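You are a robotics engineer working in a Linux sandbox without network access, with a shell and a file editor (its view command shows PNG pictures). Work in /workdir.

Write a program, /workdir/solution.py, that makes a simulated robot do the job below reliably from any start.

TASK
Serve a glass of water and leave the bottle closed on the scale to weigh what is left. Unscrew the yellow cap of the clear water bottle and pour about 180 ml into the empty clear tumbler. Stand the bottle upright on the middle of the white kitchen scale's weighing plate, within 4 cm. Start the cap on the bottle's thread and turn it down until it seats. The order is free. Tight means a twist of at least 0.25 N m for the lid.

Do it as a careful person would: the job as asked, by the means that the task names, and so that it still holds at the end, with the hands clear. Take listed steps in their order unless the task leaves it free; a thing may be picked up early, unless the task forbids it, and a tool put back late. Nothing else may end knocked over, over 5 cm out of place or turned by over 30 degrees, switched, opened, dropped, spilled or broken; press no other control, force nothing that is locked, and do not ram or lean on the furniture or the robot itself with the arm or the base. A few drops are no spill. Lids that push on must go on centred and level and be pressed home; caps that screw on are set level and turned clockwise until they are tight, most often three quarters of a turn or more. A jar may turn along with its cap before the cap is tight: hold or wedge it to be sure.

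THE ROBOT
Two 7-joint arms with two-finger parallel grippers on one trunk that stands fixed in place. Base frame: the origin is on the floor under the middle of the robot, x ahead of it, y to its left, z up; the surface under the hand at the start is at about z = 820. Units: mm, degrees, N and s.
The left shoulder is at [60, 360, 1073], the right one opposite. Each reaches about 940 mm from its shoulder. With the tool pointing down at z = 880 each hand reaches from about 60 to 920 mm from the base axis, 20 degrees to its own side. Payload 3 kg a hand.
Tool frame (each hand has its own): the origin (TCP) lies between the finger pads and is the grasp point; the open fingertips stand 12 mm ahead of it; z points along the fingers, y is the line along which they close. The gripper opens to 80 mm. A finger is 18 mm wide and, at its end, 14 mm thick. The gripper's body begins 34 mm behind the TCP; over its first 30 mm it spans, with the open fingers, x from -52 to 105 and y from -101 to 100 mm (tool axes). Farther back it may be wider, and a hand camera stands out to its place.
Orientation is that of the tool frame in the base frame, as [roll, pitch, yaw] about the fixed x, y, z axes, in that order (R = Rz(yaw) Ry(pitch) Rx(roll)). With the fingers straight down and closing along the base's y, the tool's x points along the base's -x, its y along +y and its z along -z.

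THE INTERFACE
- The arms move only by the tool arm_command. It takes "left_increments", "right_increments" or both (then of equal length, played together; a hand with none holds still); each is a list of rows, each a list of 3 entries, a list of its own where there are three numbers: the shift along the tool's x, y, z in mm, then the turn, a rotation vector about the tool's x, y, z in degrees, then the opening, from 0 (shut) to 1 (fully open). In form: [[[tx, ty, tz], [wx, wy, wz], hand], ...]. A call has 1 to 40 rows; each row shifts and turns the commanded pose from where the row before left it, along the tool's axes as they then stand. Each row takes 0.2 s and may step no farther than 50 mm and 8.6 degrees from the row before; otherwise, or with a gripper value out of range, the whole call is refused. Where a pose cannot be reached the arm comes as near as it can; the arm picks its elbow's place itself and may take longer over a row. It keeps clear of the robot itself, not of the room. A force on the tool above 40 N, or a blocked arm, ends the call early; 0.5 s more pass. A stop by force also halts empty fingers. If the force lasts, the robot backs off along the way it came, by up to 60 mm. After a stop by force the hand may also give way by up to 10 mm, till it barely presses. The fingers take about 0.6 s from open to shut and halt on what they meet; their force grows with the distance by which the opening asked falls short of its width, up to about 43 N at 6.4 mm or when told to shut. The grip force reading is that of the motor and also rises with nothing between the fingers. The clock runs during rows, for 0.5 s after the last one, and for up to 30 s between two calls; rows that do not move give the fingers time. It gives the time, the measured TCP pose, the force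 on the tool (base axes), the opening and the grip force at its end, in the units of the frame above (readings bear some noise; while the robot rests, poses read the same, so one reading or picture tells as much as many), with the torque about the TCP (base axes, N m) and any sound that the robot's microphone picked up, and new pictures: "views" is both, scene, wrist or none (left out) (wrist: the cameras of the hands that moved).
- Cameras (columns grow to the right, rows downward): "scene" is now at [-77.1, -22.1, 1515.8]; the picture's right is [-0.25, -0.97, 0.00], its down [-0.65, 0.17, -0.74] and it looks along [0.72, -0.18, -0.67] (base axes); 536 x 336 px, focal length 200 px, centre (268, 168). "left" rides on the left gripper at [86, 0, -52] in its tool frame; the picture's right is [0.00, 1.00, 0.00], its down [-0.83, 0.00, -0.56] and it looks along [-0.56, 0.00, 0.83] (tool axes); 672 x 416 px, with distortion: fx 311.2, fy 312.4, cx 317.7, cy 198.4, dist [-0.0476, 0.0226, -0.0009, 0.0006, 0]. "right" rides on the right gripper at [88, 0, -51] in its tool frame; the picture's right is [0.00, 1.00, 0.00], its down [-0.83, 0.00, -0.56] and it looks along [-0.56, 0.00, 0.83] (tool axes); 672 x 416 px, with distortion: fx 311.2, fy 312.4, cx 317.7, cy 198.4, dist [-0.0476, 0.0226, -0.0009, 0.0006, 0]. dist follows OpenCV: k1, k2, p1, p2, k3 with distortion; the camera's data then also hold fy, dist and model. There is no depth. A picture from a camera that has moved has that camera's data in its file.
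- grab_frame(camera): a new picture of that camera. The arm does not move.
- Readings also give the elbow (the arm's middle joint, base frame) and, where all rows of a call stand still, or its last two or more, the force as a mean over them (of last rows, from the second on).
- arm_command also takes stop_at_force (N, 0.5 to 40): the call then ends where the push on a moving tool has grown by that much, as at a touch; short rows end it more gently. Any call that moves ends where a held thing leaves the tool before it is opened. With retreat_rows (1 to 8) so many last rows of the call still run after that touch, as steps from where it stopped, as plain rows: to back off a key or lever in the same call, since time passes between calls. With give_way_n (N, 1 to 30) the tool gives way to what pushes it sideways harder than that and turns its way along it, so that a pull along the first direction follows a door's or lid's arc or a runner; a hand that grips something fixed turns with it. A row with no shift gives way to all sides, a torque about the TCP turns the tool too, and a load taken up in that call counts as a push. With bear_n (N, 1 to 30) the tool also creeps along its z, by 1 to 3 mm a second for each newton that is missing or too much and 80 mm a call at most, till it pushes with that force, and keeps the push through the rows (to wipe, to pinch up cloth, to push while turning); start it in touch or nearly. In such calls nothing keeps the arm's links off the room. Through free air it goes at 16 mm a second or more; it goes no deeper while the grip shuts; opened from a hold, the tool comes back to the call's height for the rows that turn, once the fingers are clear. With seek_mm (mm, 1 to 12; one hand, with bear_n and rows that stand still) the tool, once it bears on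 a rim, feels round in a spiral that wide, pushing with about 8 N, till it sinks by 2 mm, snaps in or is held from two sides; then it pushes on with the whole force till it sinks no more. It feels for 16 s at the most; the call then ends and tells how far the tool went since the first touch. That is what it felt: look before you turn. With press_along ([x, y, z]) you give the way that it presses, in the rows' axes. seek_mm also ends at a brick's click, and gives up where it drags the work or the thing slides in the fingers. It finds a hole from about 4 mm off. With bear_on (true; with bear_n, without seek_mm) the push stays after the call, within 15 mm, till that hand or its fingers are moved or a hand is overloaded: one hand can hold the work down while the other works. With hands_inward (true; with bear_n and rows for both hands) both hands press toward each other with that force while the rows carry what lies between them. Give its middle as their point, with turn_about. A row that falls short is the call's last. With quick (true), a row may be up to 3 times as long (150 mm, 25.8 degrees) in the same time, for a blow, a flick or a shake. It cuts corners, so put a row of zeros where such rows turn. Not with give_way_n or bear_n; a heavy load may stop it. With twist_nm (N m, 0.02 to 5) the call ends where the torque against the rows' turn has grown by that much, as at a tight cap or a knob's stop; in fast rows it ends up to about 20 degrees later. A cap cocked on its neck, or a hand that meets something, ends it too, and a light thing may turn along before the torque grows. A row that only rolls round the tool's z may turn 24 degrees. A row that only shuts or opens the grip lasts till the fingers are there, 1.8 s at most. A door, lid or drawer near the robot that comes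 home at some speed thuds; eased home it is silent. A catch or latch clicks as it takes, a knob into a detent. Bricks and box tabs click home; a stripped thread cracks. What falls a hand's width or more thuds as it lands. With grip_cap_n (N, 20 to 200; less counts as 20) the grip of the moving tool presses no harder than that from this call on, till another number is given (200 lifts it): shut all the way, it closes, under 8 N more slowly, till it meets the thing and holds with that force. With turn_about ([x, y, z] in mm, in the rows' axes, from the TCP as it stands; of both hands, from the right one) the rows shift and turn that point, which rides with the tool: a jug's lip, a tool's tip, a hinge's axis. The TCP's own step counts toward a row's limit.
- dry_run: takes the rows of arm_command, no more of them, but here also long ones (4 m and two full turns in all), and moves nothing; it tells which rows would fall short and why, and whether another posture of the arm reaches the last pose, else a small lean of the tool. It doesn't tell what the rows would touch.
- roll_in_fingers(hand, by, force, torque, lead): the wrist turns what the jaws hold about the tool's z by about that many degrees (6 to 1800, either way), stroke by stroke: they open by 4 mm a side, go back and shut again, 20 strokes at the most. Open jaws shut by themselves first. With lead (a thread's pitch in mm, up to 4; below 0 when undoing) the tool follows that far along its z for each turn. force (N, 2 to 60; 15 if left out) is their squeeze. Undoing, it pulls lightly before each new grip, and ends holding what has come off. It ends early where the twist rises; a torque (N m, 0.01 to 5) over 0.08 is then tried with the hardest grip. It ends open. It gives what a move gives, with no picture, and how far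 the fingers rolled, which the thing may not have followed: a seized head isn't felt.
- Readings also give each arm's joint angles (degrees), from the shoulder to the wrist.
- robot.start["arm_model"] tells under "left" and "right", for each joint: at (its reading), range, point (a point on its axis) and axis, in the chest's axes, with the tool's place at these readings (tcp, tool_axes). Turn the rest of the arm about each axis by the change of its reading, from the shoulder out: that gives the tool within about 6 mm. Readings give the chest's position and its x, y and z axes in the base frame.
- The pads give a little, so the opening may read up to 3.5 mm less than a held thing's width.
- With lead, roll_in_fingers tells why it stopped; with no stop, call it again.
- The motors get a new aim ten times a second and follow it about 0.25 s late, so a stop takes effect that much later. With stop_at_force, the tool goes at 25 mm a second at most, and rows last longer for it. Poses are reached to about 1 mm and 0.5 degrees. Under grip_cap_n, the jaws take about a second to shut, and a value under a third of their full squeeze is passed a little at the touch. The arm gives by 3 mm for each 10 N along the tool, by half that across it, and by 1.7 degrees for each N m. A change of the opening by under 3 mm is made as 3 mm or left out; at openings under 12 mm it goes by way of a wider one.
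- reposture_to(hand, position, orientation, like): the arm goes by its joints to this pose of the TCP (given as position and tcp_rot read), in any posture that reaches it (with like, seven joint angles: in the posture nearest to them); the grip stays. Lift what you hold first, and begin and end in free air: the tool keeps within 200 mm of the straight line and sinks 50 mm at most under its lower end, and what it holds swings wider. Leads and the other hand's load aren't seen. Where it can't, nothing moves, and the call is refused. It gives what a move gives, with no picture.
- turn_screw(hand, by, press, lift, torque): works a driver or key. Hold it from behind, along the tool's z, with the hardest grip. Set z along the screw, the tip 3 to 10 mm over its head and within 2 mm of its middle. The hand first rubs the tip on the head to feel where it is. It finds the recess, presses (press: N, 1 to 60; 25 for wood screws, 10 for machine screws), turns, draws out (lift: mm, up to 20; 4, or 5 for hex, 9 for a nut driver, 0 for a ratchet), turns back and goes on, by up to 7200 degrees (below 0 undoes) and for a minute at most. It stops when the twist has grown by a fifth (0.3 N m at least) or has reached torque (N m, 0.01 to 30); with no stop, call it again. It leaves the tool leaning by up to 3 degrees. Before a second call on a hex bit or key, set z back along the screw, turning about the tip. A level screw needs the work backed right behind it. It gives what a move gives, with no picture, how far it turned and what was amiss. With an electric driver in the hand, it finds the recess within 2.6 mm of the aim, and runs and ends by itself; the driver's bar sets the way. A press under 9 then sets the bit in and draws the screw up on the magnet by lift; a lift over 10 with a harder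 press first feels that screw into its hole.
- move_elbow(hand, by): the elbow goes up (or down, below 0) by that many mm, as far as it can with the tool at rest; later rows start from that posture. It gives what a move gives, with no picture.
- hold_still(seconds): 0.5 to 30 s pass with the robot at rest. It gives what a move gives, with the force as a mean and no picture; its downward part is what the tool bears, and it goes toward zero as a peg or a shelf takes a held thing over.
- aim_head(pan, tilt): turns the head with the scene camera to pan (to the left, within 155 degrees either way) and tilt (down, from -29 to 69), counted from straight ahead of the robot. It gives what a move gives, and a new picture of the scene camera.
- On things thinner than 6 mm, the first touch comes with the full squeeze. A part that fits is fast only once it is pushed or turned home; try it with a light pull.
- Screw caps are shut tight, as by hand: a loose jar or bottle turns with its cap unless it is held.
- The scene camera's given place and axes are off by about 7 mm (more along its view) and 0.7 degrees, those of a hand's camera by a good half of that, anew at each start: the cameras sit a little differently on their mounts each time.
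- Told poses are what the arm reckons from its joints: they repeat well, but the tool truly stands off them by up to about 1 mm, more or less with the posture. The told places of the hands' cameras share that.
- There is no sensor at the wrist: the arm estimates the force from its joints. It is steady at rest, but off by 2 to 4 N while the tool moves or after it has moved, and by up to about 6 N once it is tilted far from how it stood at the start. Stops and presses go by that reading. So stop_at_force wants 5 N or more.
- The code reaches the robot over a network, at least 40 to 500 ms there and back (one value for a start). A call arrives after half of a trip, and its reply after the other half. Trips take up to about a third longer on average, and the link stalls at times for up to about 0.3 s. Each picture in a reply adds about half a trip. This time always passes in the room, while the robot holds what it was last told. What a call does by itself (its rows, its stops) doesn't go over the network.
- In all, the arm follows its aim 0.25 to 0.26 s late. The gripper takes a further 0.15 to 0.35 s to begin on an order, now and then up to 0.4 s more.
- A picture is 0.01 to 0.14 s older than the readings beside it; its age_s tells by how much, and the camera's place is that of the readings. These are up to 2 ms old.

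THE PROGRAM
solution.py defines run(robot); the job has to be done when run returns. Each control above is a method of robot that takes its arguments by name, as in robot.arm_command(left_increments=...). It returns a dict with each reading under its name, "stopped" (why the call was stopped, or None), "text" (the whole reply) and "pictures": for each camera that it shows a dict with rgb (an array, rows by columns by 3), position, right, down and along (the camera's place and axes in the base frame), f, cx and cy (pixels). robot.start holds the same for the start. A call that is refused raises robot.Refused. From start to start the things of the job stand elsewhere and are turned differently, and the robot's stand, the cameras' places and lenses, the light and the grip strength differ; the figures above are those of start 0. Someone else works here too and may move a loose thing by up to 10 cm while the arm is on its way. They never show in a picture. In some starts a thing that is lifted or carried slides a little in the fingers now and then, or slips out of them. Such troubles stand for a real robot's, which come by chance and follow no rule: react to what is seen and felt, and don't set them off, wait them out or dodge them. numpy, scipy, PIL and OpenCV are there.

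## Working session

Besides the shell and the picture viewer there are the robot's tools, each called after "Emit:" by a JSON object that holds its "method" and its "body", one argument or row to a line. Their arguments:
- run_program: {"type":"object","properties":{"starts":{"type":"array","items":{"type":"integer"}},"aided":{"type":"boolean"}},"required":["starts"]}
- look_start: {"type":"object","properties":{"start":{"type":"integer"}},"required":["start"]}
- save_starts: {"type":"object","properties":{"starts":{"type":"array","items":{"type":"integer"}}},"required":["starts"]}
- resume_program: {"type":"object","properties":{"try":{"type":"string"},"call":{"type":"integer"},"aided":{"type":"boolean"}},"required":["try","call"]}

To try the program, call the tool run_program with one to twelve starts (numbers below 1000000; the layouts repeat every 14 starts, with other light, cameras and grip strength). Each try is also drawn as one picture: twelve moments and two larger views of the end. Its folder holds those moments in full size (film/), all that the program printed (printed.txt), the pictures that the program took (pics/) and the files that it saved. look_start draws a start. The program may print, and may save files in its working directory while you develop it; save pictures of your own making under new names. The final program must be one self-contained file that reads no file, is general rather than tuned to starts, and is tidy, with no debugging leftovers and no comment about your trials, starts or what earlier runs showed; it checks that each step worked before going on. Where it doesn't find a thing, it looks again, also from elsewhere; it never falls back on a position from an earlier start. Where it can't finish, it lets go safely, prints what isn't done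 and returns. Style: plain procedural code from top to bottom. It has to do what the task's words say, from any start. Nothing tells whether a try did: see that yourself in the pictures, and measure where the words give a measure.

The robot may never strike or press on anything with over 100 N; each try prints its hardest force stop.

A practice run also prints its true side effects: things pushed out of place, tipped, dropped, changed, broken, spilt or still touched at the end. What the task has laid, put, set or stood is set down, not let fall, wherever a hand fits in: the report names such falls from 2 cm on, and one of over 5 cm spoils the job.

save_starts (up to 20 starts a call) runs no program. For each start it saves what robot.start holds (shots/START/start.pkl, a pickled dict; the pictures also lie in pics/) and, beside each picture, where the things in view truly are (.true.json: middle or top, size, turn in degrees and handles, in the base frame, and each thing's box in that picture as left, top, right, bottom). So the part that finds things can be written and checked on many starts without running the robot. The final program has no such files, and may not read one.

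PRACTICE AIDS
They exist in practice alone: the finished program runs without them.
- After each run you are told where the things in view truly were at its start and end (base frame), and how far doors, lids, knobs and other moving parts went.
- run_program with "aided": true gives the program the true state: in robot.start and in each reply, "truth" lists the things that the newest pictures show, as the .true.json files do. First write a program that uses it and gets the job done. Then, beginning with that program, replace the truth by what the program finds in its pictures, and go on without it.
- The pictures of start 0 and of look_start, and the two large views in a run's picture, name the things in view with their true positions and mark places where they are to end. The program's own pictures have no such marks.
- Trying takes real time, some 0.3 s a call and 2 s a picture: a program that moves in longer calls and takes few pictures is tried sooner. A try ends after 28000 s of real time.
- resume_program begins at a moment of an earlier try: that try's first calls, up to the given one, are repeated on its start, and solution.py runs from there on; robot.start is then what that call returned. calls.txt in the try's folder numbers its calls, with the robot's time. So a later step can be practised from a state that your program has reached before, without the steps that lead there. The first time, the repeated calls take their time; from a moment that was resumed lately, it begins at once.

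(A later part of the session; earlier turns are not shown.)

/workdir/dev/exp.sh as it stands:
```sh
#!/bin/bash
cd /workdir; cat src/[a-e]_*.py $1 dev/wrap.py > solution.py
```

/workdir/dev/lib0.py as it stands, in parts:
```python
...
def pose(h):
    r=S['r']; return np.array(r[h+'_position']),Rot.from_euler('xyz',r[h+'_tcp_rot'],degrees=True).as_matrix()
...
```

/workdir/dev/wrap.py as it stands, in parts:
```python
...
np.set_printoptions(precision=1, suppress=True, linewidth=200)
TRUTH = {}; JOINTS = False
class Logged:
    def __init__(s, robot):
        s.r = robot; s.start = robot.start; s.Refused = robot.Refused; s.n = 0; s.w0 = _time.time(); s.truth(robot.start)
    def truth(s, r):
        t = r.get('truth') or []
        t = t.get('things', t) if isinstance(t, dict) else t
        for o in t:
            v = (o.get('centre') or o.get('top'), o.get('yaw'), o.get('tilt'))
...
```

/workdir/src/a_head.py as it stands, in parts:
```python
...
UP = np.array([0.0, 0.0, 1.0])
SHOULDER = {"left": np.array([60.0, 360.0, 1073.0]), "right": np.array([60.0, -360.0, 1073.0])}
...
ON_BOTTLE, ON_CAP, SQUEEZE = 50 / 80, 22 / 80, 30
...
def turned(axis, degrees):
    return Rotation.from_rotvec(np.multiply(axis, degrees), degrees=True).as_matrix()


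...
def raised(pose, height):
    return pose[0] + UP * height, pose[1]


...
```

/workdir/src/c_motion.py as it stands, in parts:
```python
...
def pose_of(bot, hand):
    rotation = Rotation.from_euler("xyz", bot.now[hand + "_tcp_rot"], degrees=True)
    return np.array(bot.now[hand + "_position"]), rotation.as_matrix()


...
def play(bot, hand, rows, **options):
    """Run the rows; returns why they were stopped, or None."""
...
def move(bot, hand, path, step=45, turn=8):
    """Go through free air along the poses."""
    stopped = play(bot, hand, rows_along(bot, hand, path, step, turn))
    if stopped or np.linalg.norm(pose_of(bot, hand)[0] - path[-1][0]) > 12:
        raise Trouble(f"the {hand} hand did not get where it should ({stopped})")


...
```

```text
      TEXT right hand would fall short: row 1, 2 (row 1: the arm is stretched; short by 48.0 mm and 6.0 degrees; no clear posture reaches the last pose from here)
181 dry_run R 2 
      TEXT right hand would fall short: row 1, 2 (row 1: the arm is stretched; short by 111.0 mm and 15.0 degrees; no clear posture reaches the last pose from here)
182 dry_run R 2 
      TEXT right hand would fall short: row 1, 2 (row 1: the arm is stretched; short by 111.0 mm and 15.0 degrees; no clear posture reaches the last pose from here)
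183 dry_run R 2 
      TEXT right hand would fall short: row 1, 2 (row 1: the arm is stretched; short by 158.0 mm and 19.0 degrees; no clear posture reaches the last pose from here; it does with the tool turned by [30.0, 0.0, 0.0] degrees about the base axes)
184 dry_run R 2 
      TEXT right hand would fall short: row 1, 2 (row 1: the arm is stretched; short by 158.0 mm and 19.0 degrees; no clear posture reaches the last pose from here; it does with the tool turned by [30.0, 0.0, 0.0] degrees about the base axes)
185 dry_run R 2 
      TEXT right hand would fall short: row 1, 2 (row 1: the arm is stretched; short by 229.0 mm and 25.0 degrees; no clear posture reaches the last pose from here)
186 dry_run R 2 
      TEXT right hand would fall short: row 1, 2 (row 1: the arm is stretched; short by 229.0 mm and 25.0 degrees; no clear posture reaches the last pose from here)
187 dry_run R 2 
      TEXT right hand would fall short: row 1, 2 (row 1: the arm is stretched; short by 196.0 mm and 22.0 degrees; no clear posture reaches the last pose from here)
188 dry_run R 2 
      TEXT right hand would fall short: row 1, 2 (row 1: the arm is stretched; short by 196.0 mm and 22.0 degrees; no clear posture reaches the last pose from here)
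Could not let go: there is no free place for the cap.
Not done: closing the bottle; leaving it on the middle of the scale.

start 110: the program ran to its end; ended at 185 s after 137 calls; force stops 0; side effects: none; picture: runs/017_start110/film.png
truly, at the start (base frame, mm): water bottle middle [767.0, 211.0, 926.0], turned 175.0 degrees; tumbler middle [607.0, 199.0, 866.0], turned 29.0 degrees; kitchen scale pan top [747.0, -180.0, 838.0], turned -90.0 degrees; lid middle [767.0, 211.0, 1030.0], turned 175.0 degrees; spray bottle trigger middle [868.0, 471.0, 1045.0], turned to -0.0 degrees (shut 0.0, open 20.0); sponge middle [679.0, 320.0, 836.0]; kitchen scale tare button middle [643.0, -235.0, 839.0], slid to -0.0 (shut 0.0, open 2.0); spray bottle middle [849.0, 440.0, 955.0], turned -120.0 degrees; kitchen scale middle [729.0, -180.0, 829.0], turned -90.0 degrees
truly, at the end (base frame, mm): water bottle middle [750.0, -175.0, 944.0], turned 148.0 degrees; tumbler middle [607.0, 199.0, 866.0], turned 29.0 degrees; kitchen scale pan top [747.0, -180.0, 838.0], turned -90.0 degrees; lid middle [750.0, -175.0, 1048.0], turned -174.0 degrees; kitchen scale tare button middle [643.0, -235.0, 839.0], slid to -0.0 (shut 0.0, open 2.0); kitchen scale middle [729.0, -180.0, 829.0], turned -90.0 degrees; top chest drawer middle [718.0, 100.0, 696.0], slid to 0.0 (shut 0.0, open 343.0)
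truly, parts that move: spray bottle trigger turns from 0 (shut) to 20 (open) degrees: -0 at the start, -0 to -0 on the way, -0 at the end; kitchen scale tare button slides from 0 (shut) to 2 (open) mm: -0 at the start, -0 to -0 on the way, -0 at the end; top chest drawer slides from 0 (shut) to 343 (open) mm: 0 at the start, 0 to 0 on the way, 0 at the end
0.7 1.7] M[-0.32 0.04 0.08] g[60.3 30.6] q7 -134.6
      TRUE lid [747.0, -173.0, 1051.0] -79.0 2
122 arm R 38 {'twist_nm': 0.5} t171.2 w690 p[749.4 -174.4 1052.2] e[-179.9 0.2 -116.9] F[-0.1 -0.6 -0.3] M[-0.17 0.09 -0.15] g[60.3 30.6] q7 -46.3
      STOP stopped in row 24 (right hand): the torque grew by the amount asked; the commanded pose is now the measured one
      TRUE water bottle [751.0, -173.0, 947.0] 149.0 1
      TRUE lid [751.0, -171.0, 1051.0] -171.0 1
123 arm R 14 {'twist_nm': 0.45} t172.7 w694 p[749.4 -174.3 1051.8] e[-179.8 0.2 -119.9] F[-0.4 0.0 0.9] M[-0.04 0.12 0.05] g[60.3 30.6] q7 -43.4
      STOP stopped in row 4 (right hand): the torque grew by the amount asked; the commanded pose is now the measured one
      TRUE water bottle [751.0, -173.0, 947.0] 148.0 1
      TRUE lid [751.0, -171.0, 1050.0] -174.0 1
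124 arm R 1 {'grip_cap_n': 200} t173.9 w696 p[749.5 -174.3 1051.7] e[-179.8 0.2 -120.0] F[-0.5 0.1 0.9] M[-0.03 0.12 0.01] g[60.3 47.6] q7 -43.3
      TRUE water bottle [751.0, -173.0, 946.0] 148.0 1
125 arm R 2  t175.0 w697 p[749.6 -174.4 1087.5] e[-179.8 0.2 -119.9] F[-0.5 1.6 1.2] M[-0.18 -0.11 -0.06] g[60.3 47.6] q7 -43.5
126 arm R 1  t175.8 w699 p[749.7 -174.3 1087.6] e[-179.8 0.1 -108.2] F[-1.3 1.0 -0.3] M[-0.24 -0.14 -0.1] g[60.3 47.6] q7 -54.7
127 dry_run R 1 
      TEXT every row is in reach
128 arm R 7  t178.0 w702 p[583.5 -357.8 1213.9] e[-179.9 4.0 -107.7] F[-0.4 0.9 0.4] M[-0.04 0.09 0.02] g[60.3 47.6] q7 -74.3
129 arm L 1 {'grip_cap_n': 30} t179.2 w703 p[745.6 -172.1 934.9] e[100.4 -89.8 68.0] F[-0.6 1.4 -2.4] M[0.16 -0.43 0.09] g[80.0 47.6] q7 -34.3
      TRUE water bottle [750.0, -175.0, 944.0] 148.0 0
      TRUE lid [750.0, -175.0, 1048.0] -174.0 0
130 arm L 2  t180.2 w704 p[721.3 -167.2 935.0] e[94.0 -89.8 74.4] F[1.1 0.5 -3.4] M[-0.02 -0.41 0.07] g[80.0 47.6] q7 -32.0
131 dry_run R 1 
      TEXT every row is in reach
132 arm R 3  t181.6 w706 p[688.2 -343.9 1241.0] e[179.8 18.6 -109.9] F[-0.6 0.4 1.0] M[0.14 -0.14 -0.13] g[80.0 47.6] q7 -76.0
133 grab_frame R  
   SEEN bottle [ 748.1 -175.   838. ]
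134 arm L 2  t182.9 w708 p[686.7 -160.5 934.7] e[101.7 -89.8 66.7] F[1.1 0.9 -1.2] M[-0.22 -0.31 0.1] g[80.0 47.6] q7 -29.6
135 arm L 4  t184.5 w709 p[568.9 -137.8 994.0] e[107.6 -89.8 60.9] F[0.0 1.6 -1.5] M[-0.12 -0.25 0.07] g[80.0 47.6] q7 -29.1
136 grab_frame L  
   OFF 3.7837058712447296
137 grab_frame L  
   OCR [2 4 9] [[92.0, 60.0], [93.0, 49.0], [93.0, 76.0]]
   WEIGHT 249
The closed bottle weighs 249 g.
Done.

start 111: the program ran to its end; ended at 214 s after 166 calls; force stops 0; side effects: none; picture: runs/017_start111/film.png
truly, at the start (base frame, mm): water bottle middle [770.0, 82.0, 926.0], turned -169.0 degrees; tumbler middle [823.0, 190.0, 866.0], turned 113.0 degrees; kitchen scale pan top [747.0, -230.0, 838.0], turned -90.0 degrees; kitchen scale tare button middle [643.0, -285.0, 839.0], slid to -0.0 (shut 0.0, open 2.0); kitchen scale middle [729.0, -230.0, 829.0], turned -90.0 degrees; lid middle [770.0, 82.0, 1030.0], turned -169.0 degrees
truly, at the end (base frame, mm): water bottle middle [753.0, -235.0, 944.0], turned 180.0 degrees; tumbler middle [823.0, 190.0, 866.0], turned 113.0 degrees; lid middle [657.0, 29.0, 826.0], turned -34.0 degrees; kitchen scale middle [729.0, -230.0, 829.0], turned -90.0 degrees; top chest drawer middle [718.0, 50.0, 696.0], slid to 0.0 (shut 0.0, open 343.0); sponge middle [679.0, 270.0, 836.0]; second chest drawer middle [717.0, 50.0, 527.0], slid to 0.0 (shut 0.0, open 343.0); spray bottle middle [849.0, 390.0, 955.0], turned -120.0 degrees
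truly, parts that move: kitchen scale tare button slides from 0 (shut) to 2 (open) mm: -0 at the start, -0 to -0 on the way, -0 at the end; spray bottle trigger turns from 0 (shut) to 20 (open) degrees: -0 at the start, -0 to -0 on the way, -0 at the end; top chest drawer slides from 0 (shut) to 343 (open) mm: 0 at the start, 0 to 0 on the way, 0 at the end; second chest drawer slides from 0 (shut) to 343 (open) mm: 0 at the start, 0 to 0 on the way, 0 at the end
hes the last pose from here; it does with the tool turned by [21.0, 21.0, 0.0] degrees about the base axes)
156 dry_run R 2 
      TEXT right hand would fall short: row 2 (row 2: the arm would meet the other arm; short by 47.0 mm and 0.0 degrees; no clear posture reaches the last pose from here; it does with the tool turned by [0.0, 15.0, 0.0] degrees about the base axes)
157 dry_run R 2 
      TEXT right hand would fall short: row 2 (row 2: the arm would meet the other arm; short by 47.0 mm and 0.0 degrees; no clear posture reaches the last pose from here; it does with the tool turned by [0.0, 15.0, 0.0] degrees about the base axes)
158 dry_run R 2 
      TEXT right hand would fall short: row 2 (row 2: the arm would meet the other arm; short by 71.0 mm and 0.0 degrees; no clear posture reaches the last pose from here; it does with the tool turned by [-11.0, 11.0, 0.0] degrees about the base axes)
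159 dry_run R 2 
      TEXT right hand would fall short: row 2 (row 2: the arm would meet the other arm; short by 71.0 mm and 0.0 degrees; no clear posture reaches the last pose from here; it does with the tool turned by [-11.0, 11.0, 0.0] degrees about the base axes)
160 dry_run R 2 
      TEXT right hand would fall short: row 2 (row 2: the arm would meet the other arm; short by 24.0 mm and 0.0 degrees; no clear posture reaches the last pose from here; it does with the tool turned by [0.0, 15.0, 0.0] degrees about the base axes)
161 dry_run R 2 
      TEXT right hand would fall short: row 2 (row 2: the arm would meet the other arm; short by 24.0 mm and 0.0 degrees; no clear posture reaches the last pose from here; it does with the tool turned by [0.0, 15.0, 0.0] degrees about the base axes)
162 dry_run R 2 
      TEXT every row is in reach
163 arm R 23  t209.3 w765 p[657.4 29.2 850.6] e[-179.9 0.2 -134.6] F[-1.2 -0.8 -0.6] M[-0.24 0.17 0.05] g[79.9 30.4] q7 14.2
      TRUE lid [657.0, 29.0, 841.0] -33.0 0
164 arm R 8 {'stop_at_force': 6} t211.5 w768 p[657.2 28.8 850.1] e[-179.9 0.2 -135.1] F[-1.0 -0.6 -1.7] M[-0.2 0.07 -0.01] g[79.9 30.4] q7 14.7
      TRUE lid [657.0, 29.0, 841.0] -34.0 0
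165 arm R 1 {'grip_cap_n': 200} t212.8 w770 p[657.2 28.8 850.1] e[-179.9 0.2 -135.1] F[-1.0 -0.6 -1.6] M[-0.23 0.06 -0.01] g[79.9 48.2] q7 14.7
      TRUE lid [657.0, 29.0, 826.0] -34.0 0
166 arm R 3  t214.1 w771 p[657.8 29.2 894.2] e[-179.9 0.2 -135.1] F[0.9 0.9 -1.9] M[-0.27 0.39 0.12] g[79.9 48.2] q7 14.0
Not done: closing the bottle; leaving it on the middle of the scale.

start 112: the program ran to its end; ended at 144 s after 148 calls; force stops 0; side effects: water/cap is still touched; picture: runs/017_start112/film.png
truly, at the start (base frame, mm): water bottle middle [799.0, 206.0, 926.0], turned -73.0 degrees; tumbler middle [826.0, 82.0, 866.0], turned 58.0 degrees; kitchen scale pan top [747.0, -180.0, 838.0], turned -90.0 degrees; kitchen scale tare button middle [643.0, -235.0, 839.0], slid to -0.0 (shut 0.0, open 2.0); kitchen scale middle [729.0, -180.0, 829.0], turned -90.0 degrees; lid middle [799.0, 206.0, 1030.0], turned -73.0 degrees; sponge middle [679.0, 320.0, 836.0]
truly, at the end (base frame, mm): water bottle middle [750.0, -183.0, 944.0], turned -85.0 degrees; tumbler middle [826.0, 82.0, 866.0], turned 58.0 degrees; lid middle [455.0, -256.0, 1251.0], turned 15.0 degrees; kitchen scale middle [729.0, -180.0, 829.0], turned -90.0 degrees; kitchen scale tare button middle [643.0, -235.0, 839.0], slid to -0.0 (shut 0.0, open 2.0); top chest drawer middle [718.0, 100.0, 696.0], slid to 0.0 (shut 0.0, open 343.0)
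truly, parts that move: kitchen scale tare button slides from 0 (shut) to 2 (open) mm: -0 at the start, -0 to -0 on the way, -0 at the end; spray bottle trigger turns from 0 (shut) to 20 (open) degrees: -0 at the start, -0 to -0 on the way, -0 at the end; top chest drawer slides from 0 (shut) to 343 (open) mm: 0 at the start, 0 to 0 on the way, 0 at the end; second chest drawer slides from 0 (shut) to 343 (open) mm: 0 at the start, 0 to 0 on the way, 0 at the end
: row 1, 2 (row 1: the arm is stretched; short by 42.0 mm and 4.0 degrees; no clear posture reaches the last pose from here; it does with the tool turned by [0.0, -15.0, 0.0] degrees about the base axes)
139 dry_run R 2 
      TEXT right hand would fall short: row 2 (row 2: the arm would meet the other arm; short by 130.0 mm and 0.0 degrees; no clear posture reaches the last pose from here; it does with the tool turned by [0.0, 15.0, 0.0] degrees about the base axes)
140 dry_run R 2 
      TEXT right hand would fall short: row 2 (row 2: the arm would meet the other arm; short by 130.0 mm and 0.0 degrees; no clear posture reaches the last pose from here; it does with the tool turned by [0.0, 15.0, 0.0] degrees about the base axes)
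141 dry_run R 2 
      TEXT right hand would fall short: row 1, 2 (row 1: the arm is stretched; short by 31.0 mm and 3.0 degrees; no clear posture reaches the last pose from here)
142 dry_run R 2 
      TEXT right hand would fall short: row 1, 2 (row 1: the arm is stretched; short by 31.0 mm and 3.0 degrees; no clear posture reaches the last pose from here)
143 dry_run R 2 
      TEXT right hand would fall short: row 1, 2 (row 1: the arm is stretched; short by 67.0 mm and 6.0 degrees; no clear posture reaches the last pose from here)
144 dry_run R 2 
      TEXT right hand would fall short: row 1, 2 (row 1: the arm is stretched; short by 67.0 mm and 6.0 degrees; no clear posture reaches the last pose from here)
145 dry_run R 2 
      TEXT right hand would fall short: row 2 (row 2: the arm would meet the other arm; short by 121.0 mm and 0.0 degrees; no clear posture reaches the last pose from here; it does with the tool turned by [21.0, 21.0, 0.0] degrees about the base axes)
146 dry_run R 2 
      TEXT right hand would fall short: row 2 (row 2: the arm would meet the other arm; short by 121.0 mm and 0.0 degrees; no clear posture reaches the last pose from here; it does with the tool turned by [21.0, 21.0, 0.0] degrees about the base axes)
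147 dry_run R 2 
      TEXT right hand would fall short: row 1, 2 (row 1: the arm is stretched; short by 20.0 mm and 2.0 degrees; no clear posture reaches the last pose from here)
148 dry_run R 2 
      TEXT right hand would fall short: row 1, 2 (row 1: the arm is stretched; short by 20.0 mm and 2.0 degrees; no clear posture reaches the last pose from here)
Could not let go: there is no free place for the cap.
Not done: pouring the water; closing the bottle; leaving it on the middle of the scale.
```

```bash
cd /workdir; for s in 101 102 103 104 105 106 107 108 109 110 111 112; do echo "== $s"; grep -E "^[A-Z]|WEIGHT|TILT|TOUCH|SEEN cap|neck|OFF" runs/017_start$s/printed.txt | cut -c1-100 | sed 's/^ *//' | tr '\n' ';' | sed 's/  */ /g'; echo; done
```

```text
== 101
SEEN bottle's neck [96. 0. 11.];OFF 10.88433234594003;WEIGHT 427;SEEN neck [ 751. -182.9 838. ] [ 753. -185.7 838. ];SEEN bottle's neck [113.8 -0. 11. ];SEEN bottle's neck [110.3 0. 13.5];TILT 87.9 asked 87.41250000000001;OFF 5.062515168756583;WEIGHT 240;The glass holds 181 ml.;SEEN neck [ 746. -186.7 838. ] [ 746.6 -189.2 838. ];SEEN cap [-1.6 0. -1.8];TOUCH 4.697881302541873;OFF 11.763763191784497;WEIGHT 246;The closed bottle weighs 246 g.;Done.;
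== 102
SEEN bottle's neck [95.9 -0. 2.4];OFF 8.182811700244201;WEIGHT 427;SEEN neck [ 743.2 -177.9 838. ] [ 742.7 -178. 838. ];SEEN bottle's neck [113.8 0. 0.8];SEEN bottle's neck [110.4 -0. 1.2];TILT 87.0 asked 87.41250000000001;Stopped: the bottle is not to be seen.;Could not let go: there is no free place for the cap.;Not done: pouring the water; closing the bottle; leaving it on the middle of the scale.;
== 103
SEEN bottle's neck [96.2 0. 6.1];OFF 1.3516082497523052;WEIGHT 427;SEEN neck [ 746. -126. 838.] [ 745.9 -126.6 838. ];The bottle slipped out of the fingers; looking for it.;SEEN bottle's neck [114.7 -0. 4.7];SEEN bottle's neck [115.4 -0. 4.8];TILT 87.5 asked 87.41250000000001;OFF 1.5118299484838125;WEIGHT 240;The glass holds 181 ml.;SEEN neck [ 745.2 -124.7 838. ] [ 745.1 -125.6 838. ];SEEN cap [-2. -0. -0.6];TOUCH 9.609948521950628;SEEN neck [ 745.4 -124.8 838. ] [ 745.3 -125.7 838. ];SEEN cap [-1.9 0. 2.4];TOUCH 11.16598988141891;SEEN neck [ 745.2 -124.7 838. ] [ 745.4 -125.9 838. ];SEEN cap [-1.7 -0. 4.8];TOUCH 10.000739001392276;SEEN neck [ 745.3 -124.8 838. ] [ 745.3 -125.6 838. ];SEEN cap [-2. -0. 4.4];TOUCH 4.1598372278269835;OFF 4.169403268513856;WEIGHT 246;The closed bottle weighs 246 g.;Done.;
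== 104
SEEN bottle's neck [95.5 0. 5.9];OFF 5.140874670504234;WEIGHT 427;SEEN neck [ 747.4 -176.7 838. ] [ 746.8 -178.3 838. ];SEEN bottle's neck [114.1 0. 6.4];SEEN bottle's neck [111.1 0. 6.7];TILT 87.5 asked 87.41250000000001;OFF 4.4580396971633185;WEIGHT 244;The glass holds 177 ml.;SEEN neck [ 752.2 -173.7 838. ] [ 751.8 -174.8 838. ];SEEN cap [-2.3 -0. 5.1];TOUCH 10.440622144190684;SEEN neck [ 751.9 -174. 838. ] [ 751.8 -174.4 838. ];SEEN cap [-1.9 -0. 5.2];TOUCH 2.993856893958082;OFF 5.781011054413189;WEIGHT 250;The closed bottle weighs 250 g.;Done.;
== 105
SEEN bottle's neck [85.8 -0. 5. ];OFF 5.3886976041020525;WEIGHT 427;SEEN neck [ 749.2 -174.3 838. ] [ 749. -176.8 838. ];SEEN bottle's neck [116. 0. 5.];SEEN bottle's neck [116.2 0. 4. ];TILT 87.3 asked 87.41250000000001;OFF 4.602518317769576;WEIGHT 250;The glass holds 171 ml.;SEEN neck [ 746.8 -174.5 838. ] [ 747.3 -175.1 838. ];SEEN cap [-0.3 -0. -2.7];TOUCH 5.165156552043072;OFF 4.854272704814286;WEIGHT 256;The closed bottle weighs 256 g.;Done.;
== 106
OFF 12.77153784022595;WEIGHT 427;SEEN neck [ 739.7 -181.5 838. ] [ 740.2 -181.3 838. ];SEEN bottle's neck [113.2 -0. -1.1];SEEN bottle's neck [113.7 0. 0.5];TILT 87.7 asked 87.41250000000001;Stopped: the bottle is not to be seen.;Could not let go: there is no free place for the cap.;Not done: pouring the water; closing the bottle; leaving it on the middle of the scale.;
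== 107
OFF 2.283256207799096;WEIGHT 427;SEEN neck [ 744.8 -180.8 838. ] [ 745.8 -182. 838. ];SEEN bottle's neck [115.1 -0. 0.7];SEEN bottle's neck [115.1 -0. 0.8];TILT 87.4 asked 87.41250000000001;Stopped: the bottle is not to be seen.;Could not let go: there is no free place for the cap.;Not done: pouring the water; closing the bottle; leaving it on the middle of the scale.;
== 108
SEEN bottle's neck [96.8 0. -0.1];OFF 11.637827209826211;WEIGHT 427;SEEN neck [ 743.2 -185.5 838. ] [ 742.3 -186.4 838. ];SEEN bottle's neck [114.7 0. 1.8];SEEN bottle's neck [114.7 -0. 2.3];TILT 87.2 asked 87.41250000000001;Stopped: the bottle is not to be seen.;Could not let go: there is no free place for the cap.;Not done: pouring the water; closing the bottle; leaving it on the middle of the scale.;
== 109
SEEN bottle's neck [96.6 0. 6.5];OFF 5.337348642651099;WEIGHT 427;SEEN neck [ 748.9 -128. 838. ] [ 748.5 -130.5 838. ];SEEN bottle's neck [114.9 0. 7.1];SEEN bottle's neck [115.3 0. 7.6];TILT 87.4 asked 87.41250000000001;OFF 6.095156341205391;WEIGHT 247;The glass holds 174 ml.;SEEN neck [ 752.6 -123.9 838. ] [ 751. -125.7 838. ];SEEN cap [-2.4 -0. -0.9];TOUCH 10.97436432156087;SEEN neck [ 752.4 -124. 838. ] [ 750.5 -125.9 838. ];SEEN cap [-2.6 -0. -1.5];TOUCH 11.064360148646983;SEEN neck [ 752.3 -124.1 838. ] [ 750.5 -125.6 838. ];SEEN cap [-2.6 -0. -1.3];TOUCH 11.607644287955736;SEEN neck [ 752.2 -124.1 838. ] [ 750.8 -125.7 838. ];SEEN cap [-2.1 -0. -1.3];TOUCH 11.595877898630306;Stopped: the cap does not start on the thread.;Could not let go: there is no free place for the cap.;Not done: closing the bottle; leaving it on the middle of the scale.;
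== 110
OFF 0.7241572942942484;WEIGHT 427;SEEN neck [ 747.1 -171.5 838. ] [ 746.9 -174.2 838. ];SEEN bottle's neck [114.6 -0. 3.1];SEEN bottle's neck [114.3 0. 4.2];TILT 87.6 asked 87.41250000000001;OFF 3.137347110563309;WEIGHT 243;The glass holds 178 ml.;SEEN neck [ 750.2 -172.8 838. ] [ 749. -174.2 838. ];SEEN cap [-1.2 -0. -1.8];TOUCH 4.778928109843491;OFF 3.7837058712447296;WEIGHT 249;The closed bottle weighs 249 g.;Done.;
== 111
SEEN bottle's neck [98.9 -0. 8.1];OFF 10.095791875738886;WEIGHT 427;SEEN neck [ 751.8 -230.8 838. ] [ 752.6 -233.9 838. ];SEEN bottle's neck [116.1 -0. 10.2];SEEN bottle's neck [115.6 -0. 13. ];TILT 87.5 asked 87.41250000000001;OFF 9.074601914629534;WEIGHT 244;The glass holds 177 ml.;SEEN neck [ 752.2 -233.1 838. ] [ 750.7 -236.2 838. ];SEEN cap [-2.5 0. -0.9];TOUCH 10.798875770636869;SEEN neck [ 752.6 -232.9 838. ] [ 750.9 -236.1 838. ];SEEN cap [-2.6 0. -0.7];TOUCH 7.659220563811232;SEEN neck [ 752.9 -233.2 838. ] [ 751.1 -236.5 838. ];SEEN cap [-2.5 0. 2.4];TOUCH 11.639543175524068;SEEN neck [ 752.4 -233.1 838. ] [ 751.5 -236.4 838. ];SEEN cap [-2. 0. 3.9];TOUCH 11.265288590703676;Stopped: the cap does not start on the thread.;Not done: closing the bottle; leaving it on the middle of the scale.;
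== 112
SEEN bottle's neck [95.4 -0. 9.7];OFF 8.560736557577345;WEIGHT 427;SEEN neck [ 750.9 -184. 838. ] [ 752. -185.5 838. ];SEEN bottle's neck [114.5 0. 8.1];SEEN bottle's neck [114.6 -0. 9.2];TILT 87.9 asked 87.41250000000001;Stopped: the bottle is not to be seen.;Could not let go: there is no free place for the cap.;Not done: pouring the water; closing the bottle; leaving it on the middle of the scale.;
```

```bash
cd /workdir; python3 - <<'EOF'
s = open('dev/wrap.py').read()
s = s.replace("TRUTH = {}; JOINTS = False\n", """TRUTH = {}; JOINTS = False
import builtins as _b
_LOG = open('log.txt', 'w'); _SHORT = []
def print(*a):
    _b.print(*a, file=_LOG, flush=True)
    line = ' '.join(map(str, a))
    if line[:1].isalpha(): _b.print(line)
""")
open('dev/wrap.py', 'w').write(s)
EOF
cat > dev/sum.sh <<'EOF'
#!/bin/bash
# usage: sum.sh runnumber [pattern]
cd /workdir; for d in runs/$1_*; do f=$(find $d -name log.txt | head -1); f=${f:-$d/printed.txt}; echo "== $d: $(grep -E "^[A-Z]|${2:-TILT|TOUCH|SEEN cap|OFF}" $f | cut -c1-100 | sed 's/^ *//' | sed -E 's/([0-9]\.[0-9])[0-9]+/\1/g' | tr '\n' ';' | sed 's/  */ /g')"; done
EOF
cat > dev/log.sh <<'EOF'
#!/bin/bash
cd /workdir; f=$(find runs/$1 -name log.txt | head -1); f=${f:-runs/$1/printed.txt}; grep -v -E "TEXT every row|dry_run" $f | sed 's/STOP stopped in/STOP/; s/the commanded pose.*//' | cut -c1-${2:-200}
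EOF
chmod +x dev/*.sh
for s in 109 111 103 104; do echo == $s; dev/log.sh 017_start$s 160 | grep -B14 -A0 TOUCH | grep -E "TRUE (lid|water)|SEEN|TOUCH|stop_at" | awk '{$1=$1};1' | head -40; done
```

```text
== 109
TRUE lid [748.0, -125.0, 1093.0] 7.0 0
TRUE lid [748.0, -126.0, 1093.0] 7.0 0
SEEN neck [ 752.6 -123.9 838. ] [ 751. -125.7 838. ]
TRUE lid [748.0, -125.0, 1093.0] 7.0 0
SEEN cap [-2.4 -0. -0.9]
TRUE lid [753.0, -123.0, 1063.0] 8.0 0
116 arm R 10 {'stop_at_force': 6} t157.9 w654 p[753.8 -123.7 1062.1] e[179.9 0.1 28.2] F[0.2 1.2 0.8] M[-0.05 0.02 0.0] g[58.9 30.6] q7 -181.0
TRUE water bottle [752.0, -125.0, 944.0] 68.0 0
TRUE lid [753.0, -124.0, 1058.0] 8.0 0
TOUCH 10.97436432156087
TRUE water bottle [752.0, -125.0, 944.0] 68.0 0
TRUE water bottle [752.0, -125.0, 945.0] 68.0 0
TRUE lid [751.0, -125.0, 1092.0] 7.0 0
SEEN neck [ 752.4 -124. 838. ] [ 750.5 -125.9 838. ]
TRUE lid [751.0, -125.0, 1092.0] 8.0 0
SEEN cap [-2.6 -0. -1.5]
TRUE lid [751.0, -125.0, 1063.0] 8.0 0
125 arm R 11 {'stop_at_force': 6} t170.2 w686 p[751.8 -124.2 1061.6] e[-179.9 0.0 28.3] F[1.0 0.8 0.6] M[-0.16 0.12 0.06] g[58.9 30.6] q7 -180.9
TRUE lid [751.0, -124.0, 1057.0] 8.0 0
TOUCH 11.064360148646983
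TRUE water bottle [752.0, -125.0, 945.0] 68.0 0
TRUE lid [751.0, -124.0, 1093.0] 7.0 0
TRUE lid [751.0, -125.0, 1093.0] 7.0 0
SEEN neck [ 752.3 -124.1 838. ] [ 750.5 -125.6 838. ]
TRUE lid [751.0, -125.0, 1092.0] 7.0 0
SEEN cap [-2.6 -0. -1.3]
TRUE lid [755.0, -122.0, 1063.0] 8.0 0
134 arm R 11 {'stop_at_force': 6} t182.2 w714 p[755.7 -122.6 1062.3] e[-179.9 -0.2 28.1] F[-0.4 0.3 1.1] M[-0.14 -0.18 0.09] g[58.9 30.6] q7 -180.6
TRUE water bottle [752.0, -125.0, 944.0] 68.0 0
TRUE lid [755.0, -123.0, 1058.0] 8.0 0
TOUCH 11.607644287955736
TRUE lid [750.0, -125.0, 1093.0] 7.0 0
SEEN neck [ 752.2 -124.1 838. ] [ 750.8 -125.7 838. ]
TRUE water bottle [752.0, -125.0, 944.0] 68.0 0
TRUE lid [750.0, -125.0, 1092.0] 7.0 0
SEEN cap [-2.1 -0. -1.3]
TRUE water bottle [752.0, -125.0, 945.0] 68.0 0
TRUE lid [753.0, -124.0, 1063.0] 8.0 0
143 arm R 11 {'stop_at_force': 6} t194.6 w747 p[753.6 -123.1 1062.3] e[179.9 -0.1 28.1] F[0.1 -0.8 1.1] M[0.14 -0.04 -0.03] g[58.9 30.6] q7 -180.4
TRUE water bottle [752.0, -125.0, 944.0] 68.0 0
== 111
TRUE lid [748.0, -233.0, 1092.0] 132.0 1
TRUE lid [748.0, -233.0, 1092.0] 133.0 1
SEEN neck [ 752.2 -233.1 838. ] [ 750.7 -236.2 838. ]
SEEN cap [-2.5 0. -0.9]
TRUE water bottle [752.0, -234.0, 944.0] 179.0 0
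TRUE lid [754.0, -233.0, 1063.0] 134.0 0
115 arm R 10 {'stop_at_force': 6} t157.7 w638 p[753.0 -232.7 1061.9] e[179.9 0.4 28.7] F[-0.2 0.6 0.1] M[-0.07 -0.05 0.18] g[59.1 30.4] q7 -194.0
TRUE lid [754.0, -232.0, 1058.0] 134.0 0
TOUCH 10.798875770636869
TRUE lid [751.0, -234.0, 1093.0] -47.0 1
TRUE water bottle [752.0, -234.0, 945.0] 179.0 0
TRUE lid [752.0, -234.0, 1093.0] 132.0 1
SEEN neck [ 752.6 -232.9 838. ] [ 750.9 -236.1 838. ]
SEEN cap [-2.6 0. -0.7]
TRUE lid [752.0, -234.0, 1061.0] 131.0 1
124 arm R 11 {'stop_at_force': 6} t168.9 w671 p[751.6 -234.8 1059.0] e[-179.8 0.0 28.6] F[0.1 0.8 -0.7] M[-0.13 0.19 0.09] g[59.1 30.4] q7 -193.8
TRUE lid [752.0, -234.0, 1051.0] 131.0 0
TOUCH 7.659220563811232
TRUE lid [752.0, -234.0, 1089.0] -50.0 0
TRUE lid [753.0, -234.0, 1089.0] 129.0 0
TRUE lid [753.0, -234.0, 1089.0] 130.0 0
SEEN neck [ 752.9 -233.2 838. ] [ 751.1 -236.5 838. ]
SEEN cap [-2.5 0. 2.4]
TRUE lid [757.0, -231.0, 1063.0] 131.0 0
133 arm R 10 {'stop_at_force': 6} t181.0 w700 p[756.3 -232.2 1066.0] e[-179.9 0.1 28.3] F[0.9 -1.5 0.7] M[0.19 0.21 0.09] g[58.7 30.4] q7 -193.0
TRUE lid [757.0, -231.0, 1058.0] 131.0 0
TOUCH 11.639543175524068
TRUE water bottle [752.0, -234.0, 945.0] 179.0 0
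TRUE lid [753.0, -235.0, 1087.0] 128.0 0
TRUE lid [753.0, -235.0, 1088.0] 129.0 0
SEEN neck [ 752.4 -233.1 838. ] [ 751.5 -236.4 838. ]
SEEN cap [-2. 0. 3.9]
TRUE lid [754.0, -233.0, 1065.0] 130.0 0
142 arm R 11 {'stop_at_force': 6} t192.3 w729 p[753.7 -234.0 1067.2] e[-179.8 0.3 28.3] F[-1.2 -2.3 0.7] M[0.02 -0.1 0.23] g[58.7 30.4] q7 -193.0
TRUE water bottle [752.0, -234.0, 944.0] 179.0 0
TRUE lid [754.0, -233.0, 1057.0] 130.0 0
TOUCH 11.265288590703676
== 103
TRUE lid [743.0, -127.0, 1092.0] 180.0 0
TRUE lid [741.0, -127.0, 1092.0] 0.0 0
SEEN neck [ 745.2 -124.7 838. ] [ 745.1 -125.6 838. ]
TRUE lid [741.0, -127.0, 1092.0] -1.0 0
SEEN cap [-2. -0. -0.6]
TRUE lid [748.0, -125.0, 1065.0] 0.0 0
125 arm R 11 {'stop_at_force': 6} t159.7 w650 p[747.1 -124.2 1061.0] e[-179.8 0.2 28.2] F[0.4 1.4 0.4] M[-0.31 -0.05 0.0] g[60.5 30.5] q7 -183.7
TRUE lid [747.0, -124.0, 1057.0] 0.0 0
TOUCH 9.609948521950628
TRUE lid [746.0, -125.0, 1089.0] -178.0 0
TRUE lid [745.0, -125.0, 1088.0] 1.0 0
SEEN neck [ 745.4 -124.8 838. ] [ 745.3 -125.7 838. ]
TRUE lid [746.0, -125.0, 1089.0] 1.0 0
SEEN cap [-1.9 0. 2.4]
TRUE lid [745.0, -126.0, 1065.0] 2.0 0
134 arm R 11 {'stop_at_force': 6} t171.0 w679 p[744.8 -125.8 1065.6] e[-180.0 0.1 28.6] F[0.9 -2.0 1.7] M[0.1 0.07 -0.04] g[60.5 30.2] q7 -183.8
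TRUE lid [745.0, -126.0, 1058.0] 2.0 0
TOUCH 11.16598988141891
TRUE lid [746.0, -126.0, 1088.0] -179.0 0
TRUE lid [745.0, -126.0, 1088.0] 1.0 0
SEEN neck [ 745.2 -124.7 838. ] [ 745.4 -125.9 838. ]
SEEN cap [-1.7 -0. 4.8]
TRUE lid [749.0, -124.0, 1064.0] 2.0 0
143 arm R 10 {'stop_at_force': 6} t182.7 w710 p[749.3 -123.0 1066.8] e[-179.9 0.1 28.3] F[-1.6 0.1 0.5] M[-0.07 -0.17 -0.05] g[60.5 30.2] q7 -183.4
TRUE lid [749.0, -123.0, 1058.0] 2.0 0
TOUCH 10.000739001392276
TRUE lid [746.0, -125.0, 1088.0] -178.0 0
TRUE lid [745.0, -126.0, 1088.0] 1.0 0
TRUE lid [745.0, -125.0, 1088.0] 1.0 0
SEEN neck [ 745.3 -124.8 838. ] [ 745.3 -125.6 838. ]
SEEN cap [-2. -0. 4.4]
TRUE lid [747.0, -124.0, 1065.0] 2.0 0
152 arm R 11 {'stop_at_force': 6} t195.2 w740 p[746.2 -124.4 1060.6] e[179.8 0.2 28.6] F[0.1 -0.1 1.7] M[-0.2 -0.13 0.22] g[60.5 30.2] q7 -183.4
TRUE lid [746.0, -125.0, 1051.0] 2.0 0
TOUCH 4.1598372278269835
== 104
TRUE lid [749.0, -174.0, 1089.0] 28.0 3
TRUE lid [749.0, -173.0, 1088.0] 28.0 3
TRUE lid [749.0, -173.0, 1088.0] -153.0 3
SEEN neck [ 752.2 -173.7 838. ] [ 751.8 -174.8 838. ]
SEEN cap [-2.3 -0. 5.1]
TRUE lid [754.0, -173.0, 1065.0] -152.0 3
116 arm R 11 {'stop_at_force': 6} t180.2 w700 p[753.6 -173.6 1067.5] e[-180.0 -0.1 28.4] F[-1.2 0.7 1.9] M[-0.19 -0.05 0.18] g[59.1 30.4] q7 -186.0
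TRUE lid [754.0, -173.0, 1059.0] -152.0 3
TOUCH 10.440622144190684
TRUE lid [752.0, -174.0, 1088.0] 28.0 3
TRUE lid [753.0, -174.0, 1088.0] -153.0 3
SEEN neck [ 751.9 -174. 838. ] [ 751.8 -174.4 838. ]
SEEN cap [-1.9 -0. 5.2]
TRUE lid [751.0, -174.0, 1065.0] -152.0 3
125 arm R 10 {'stop_at_force': 6} t194.7 w734 p[751.3 -175.3 1060.2] e[179.9 0.1 28.2] F[-0.8 0.0 1.9] M[-0.27 0.0 0.11] g[59.1 30.4] q7 -185.2
TRUE lid [751.0, -175.0, 1051.0] -152.0 0
TOUCH 2.993856893958082
```

```bash
cd /workdir; cat > dev/x1.py <<'EOF'

def run(robot):
    bot = SimpleNamespace(robot=robot, now=robot.start, opening={"left": ON_BOTTLE, "right": ON_CAP})
    bot.mount = {h: np.zeros(6) for h in SHOULDER}
    p, R = pose_of(bot, "right")
    rng = np.random.default_rng(1)
    for k in range(10):
        neck = np.array(TRUTH['water bottle'][0])
        lid = np.array(TRUTH['lid'][0])
        off = turned(UP, rng.uniform(0, 360))[:, 0] * (0, 1.5, 2, 2.5, 3, 3, 3.5, 4, 4, 5)[k]
        goal = np.array([*(pose_of(bot, "right")[0] + neck - lid + off)[:2], p[2] + 4])
        move(bot, "right", [raised(pose_of(bot, "right"), p[2] + 8 - pose_of(bot, "right")[0][2]), (goal, R)], step=5)
        t0 = bot.now["t"]
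        play(bot, "right", [[[0, 0, 0], [0, 0, 0], ON_CAP]] * 5, bear_n=8, seek_mm=5)
        print("REL off", off[:2], "t %.1f" % (bot.now["t"] - t0), "hand", pose_of(bot, "right")[0], "lid", TRUTH['lid'], "bottle", TRUTH['water bottle'], bot.now["stopped"], [l for l in bot.now["text"].split("\n") if "mm" in l][:2])
        move(bot, "right", [raised(pose_of(bot, "right"), p[2] + 8 - pose_of(bot, "right")[0][2])], step=5)
EOF
dev/exp.sh dev/x1.py
```

```text
(no output)
```

Emit:
{"method": "resume_program", "body": {
  "try": "017_start109",
  "call": 116,
  "aided": true
}}

```text
start 109: the program ran to its end; ended at 298 s after 30 calls; force stops 0; side effects: water is still touched; water/cap is still touched; picture: runs/018_start109/film.png
truly, at the start (base frame, mm): water bottle middle [678.0, 178.0, 926.0], turned 90.0 degrees; tumbler middle [865.0, 21.0, 866.0], turned -113.0 degrees; kitchen scale pan top [747.0, -130.0, 838.0], turned -90.0 degrees; lid middle [678.0, 178.0, 1030.0], turned 90.0 degrees; sponge middle [679.0, 370.0, 836.0]; spray bottle trigger middle [868.0, 521.0, 1045.0], turned to -0.0 degrees (shut 0.0, open 20.0); kitchen scale tare button middle [643.0, -185.0, 839.0], slid to -0.0 (shut 0.0, open 2.0)
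truly, at the end (base frame, mm): water bottle middle [751.0, -125.0, 945.0], turned 68.0 degrees; tumbler middle [865.0, 21.0, 866.0], turned -113.0 degrees; kitchen scale pan top [747.0, -130.0, 838.0], turned -90.0 degrees; lid middle [750.0, -120.0, 1059.0], turned 6.0 degrees; kitchen scale middle [729.0, -130.0, 829.0], turned -90.0 degrees; kitchen scale tare button middle [643.0, -185.0, 839.0], slid to -0.0 (shut 0.0, open 2.0); top chest drawer middle [718.0, 150.0, 696.0], slid to 0.0 (shut 0.0, open 343.0)
truly, parts that move: spray bottle trigger turns from 0 (shut) to 20 (open) degrees: -0 at the start, -0 to -0 on the way, -0 at the end; kitchen scale tare button slides from 0 (shut) to 2 (open) mm: -0 at the start, -0 to -0 on the way, -0 at the end; top chest drawer slides from 0 (shut) to 343 (open) mm: 0 at the start, 0 to 0 on the way, 0 at the end; second chest drawer slides from 0 (shut) to 343 (open) mm: 0 at the start, 0 to 0 on the way, 0 at the end
now the measured one']
REL off [ 2.4 -0.8] t 16.0 hand [ 748.4 -122.9 1056.4] lid ([748.0, -123.0, 1052.0], 7.0, 2) bottle ([751.0, -123.0, 945.0], 68.0, 2) stopped in row 5 (right hand): it sank and bears again, or is held from two sides; the commanded pose is now the measured one ['stopped in row 5 (right hand): it sank and bears again, or is held from two sides; the commanded pose is now the measured one']
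REL off [-1.1  2.8] t 10.8 hand [ 753.4 -122.3 1055.8] lid ([753.0, -122.0, 1051.0], 6.0, 1) bottle ([752.0, -123.0, 945.0], 68.0, 1) stopped in row 5 (right hand): it sank and bears again, or is held from two sides; the commanded pose is now the measured one ['stopped in row 5 (right hand): it sank and bears again, or is held from two sides; the commanded pose is now the measured one']
REL off [-2.7  1.4] t 7.3 hand [ 752.3 -123.7 1055.7] lid ([751.0, -124.0, 1051.0], 6.0, 0) bottle ([752.0, -124.0, 945.0], 68.0, 0) stopped in row 5 (right hand): it sank and bears again, or is held from two sides; the commanded pose is now the measured one ['stopped in row 5 (right hand): it sank and bears again, or is held from two sides; the commanded pose is now the measured one']
REL off [ 1.6 -3.1] t 9.2 hand [ 752.5 -122.6 1055.9] lid ([752.0, -123.0, 1051.0], 6.0, 0) bottle ([752.0, -123.0, 945.0], 68.0, 0) stopped in row 5 (right hand): it sank and bears again, or is held from two sides; the commanded pose is now the measured one ['stopped in row 5 (right hand): it sank and bears again, or is held from two sides; the commanded pose is now the measured one']
REL off [-3.4  2.2] t 7.2 hand [ 751.5 -124.6 1055.6] lid ([751.0, -125.0, 1051.0], 6.0, 0) bottle ([751.0, -124.0, 945.0], 68.0, 0) stopped in row 5 (right hand): it sank and bears again, or is held from two sides; the commanded pose is now the measured one ['stopped in row 5 (right hand): it sank and bears again, or is held from two sides; the commanded pose is now the measured one']
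REL off [-3.8 -1.2] t 10.6 hand [ 752.1 -126.1 1055.6] lid ([751.0, -126.0, 1051.0], 6.0, 0) bottle ([751.0, -125.0, 945.0], 68.0, 0) stopped in row 5 (right hand): it sank and bears again, or is held from two sides; the commanded pose is now the measured one ['stopped in row 5 (right hand): it sank and bears again, or is held from two sides; the commanded pose is now the measured one']
REL off [4.9 0.9] t 17.5 hand [ 751.6 -122.1 1062.4] lid ([751.0, -122.0, 1058.0], 6.0, 0) bottle ([750.0, -124.0, 945.0], 68.0, 1) None []
```

```bash
cd /workdir; find runs/018_start109 -type f | head; grep -E "^REL" runs/018_start109/printed.txt | cut -c1-420
```

```text
runs/018_start109/log.txt
runs/018_start109/film/09_219s.png
runs/018_start109/film/10_264s.png
runs/018_start109/film/01_16s.png
runs/018_start109/film/07_139s.png
runs/018_start109/film/04_72s.png
runs/018_start109/film/00_0s.png
runs/018_start109/film/03_55s.png
runs/018_start109/film/05_89s.png
runs/018_start109/film/02_35s.png
REL off [-0. -0.] t 18.0 hand [ 748.4 -124.3 1055.8] lid ([748.0, -124.0, 1051.0], 8.0, 1) bottle ([749.0, -125.0, 945.0], 68.0, 1) None []
REL off [ 1.4 -0.5] t 9.6 hand [ 749.8 -123.5 1056.1] lid ([749.0, -124.0, 1051.0], 7.0, 1) bottle ([751.0, -124.0, 945.0], 68.0, 1) stopped in row 5 (right hand): it sank and bears again, or is held from two sides; the commanded pose is now the measured one ['stopped in row 5 (right hand): it sank and bears again, or is held from two sides; the commanded pose is now the measured one']
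REL off [1.2 1.6] t 8.2 hand [ 748.7 -123.4 1056.2] lid ([748.0, -124.0, 1052.0], 7.0, 2) bottle ([751.0, -124.0, 945.0], 68.0, 2) stopped in row 5 (right hand): it sank and bears again, or is held from two sides; the commanded pose is now the measured one ['stopped in row 5 (right hand): it sank and bears again, or is held from two sides; the commanded pose is now the measured one']
REL off [ 2.4 -0.8] t 16.0 hand [ 748.4 -122.9 1056.4] lid ([748.0, -123.0, 1052.0], 7.0, 2) bottle ([751.0, -123.0, 945.0], 68.0, 2) stopped in row 5 (right hand): it sank and bears again, or is held from two sides; the commanded pose is now the measured one ['stopped in row 5 (right hand): it sank and bears again, or is held from two sides; the commanded pose is now the measured one']
REL off [-1.1  2.8] t 10.8 hand [ 753.4 -122.3 1055.8] lid ([753.0, -122.0, 1051.0], 6.0, 1) bottle ([752.0, -123.0, 945.0], 68.0, 1) stopped in row 5 (right hand): it sank and bears again, or is held from two sides; the commanded pose is now the measured one ['stopped in row 5 (right hand): it sank and bears again, or is held from two sides; the commanded pose is now the measured one']
REL off [-2.7  1.4] t 7.3 hand [ 752.3 -123.7 1055.7] lid ([751.0, -124.0, 1051.0], 6.0, 0) bottle ([752.0, -124.0, 945.0], 68.0, 0) stopped in row 5 (right hand): it sank and bears again, or is held from two sides; the commanded pose is now the measured one ['stopped in row 5 (right hand): it sank and bears again, or is held from two sides; the commanded pose is now the measured one']
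REL off [ 1.6 -3.1] t 9.2 hand [ 752.5 -122.6 1055.9] lid ([752.0, -123.0, 1051.0], 6.0, 0) bottle ([752.0, -123.0, 945.0], 68.0, 0) stopped in row 5 (right hand): it sank and bears again, or is held from two sides; the commanded pose is now the measured one ['stopped in row 5 (right hand): it sank and bears again, or is held from two sides; the commanded pose is now the measured one']
REL off [-3.4  2.2] t 7.2 hand [ 751.5 -124.6 1055.6] lid ([751.0, -125.0, 1051.0], 6.0, 0) bottle ([751.0, -124.0, 945.0], 68.0, 0) stopped in row 5 (right hand): it sank and bears again, or is held from two sides; the commanded pose is now the measured one ['stopped in row 5 (right hand): it sank and bears again, or is held from two sides; the commanded pose is now the measured one']
REL off [-3.8 -1.2] t 10.6 hand [ 752.1 -126.1 1055.6] lid ([751.0, -126.0, 1051.0], 6.0, 0) bottle ([751.0, -125.0, 945.0], 68.0, 0) stopped in row 5 (right hand): it sank and bears again, or is held from two sides; the commanded pose is now the measured one ['stopped in row 5 (right hand): it sank and bears again, or is held from two sides; the commanded pose is now the measured one']
REL off [4.9 0.9] t 17.5 hand [ 751.6 -122.1 1062.4] lid ([751.0, -122.0, 1058.0], 6.0, 0) bottle ([750.0, -124.0, 945.0], 68.0, 1) None []
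```

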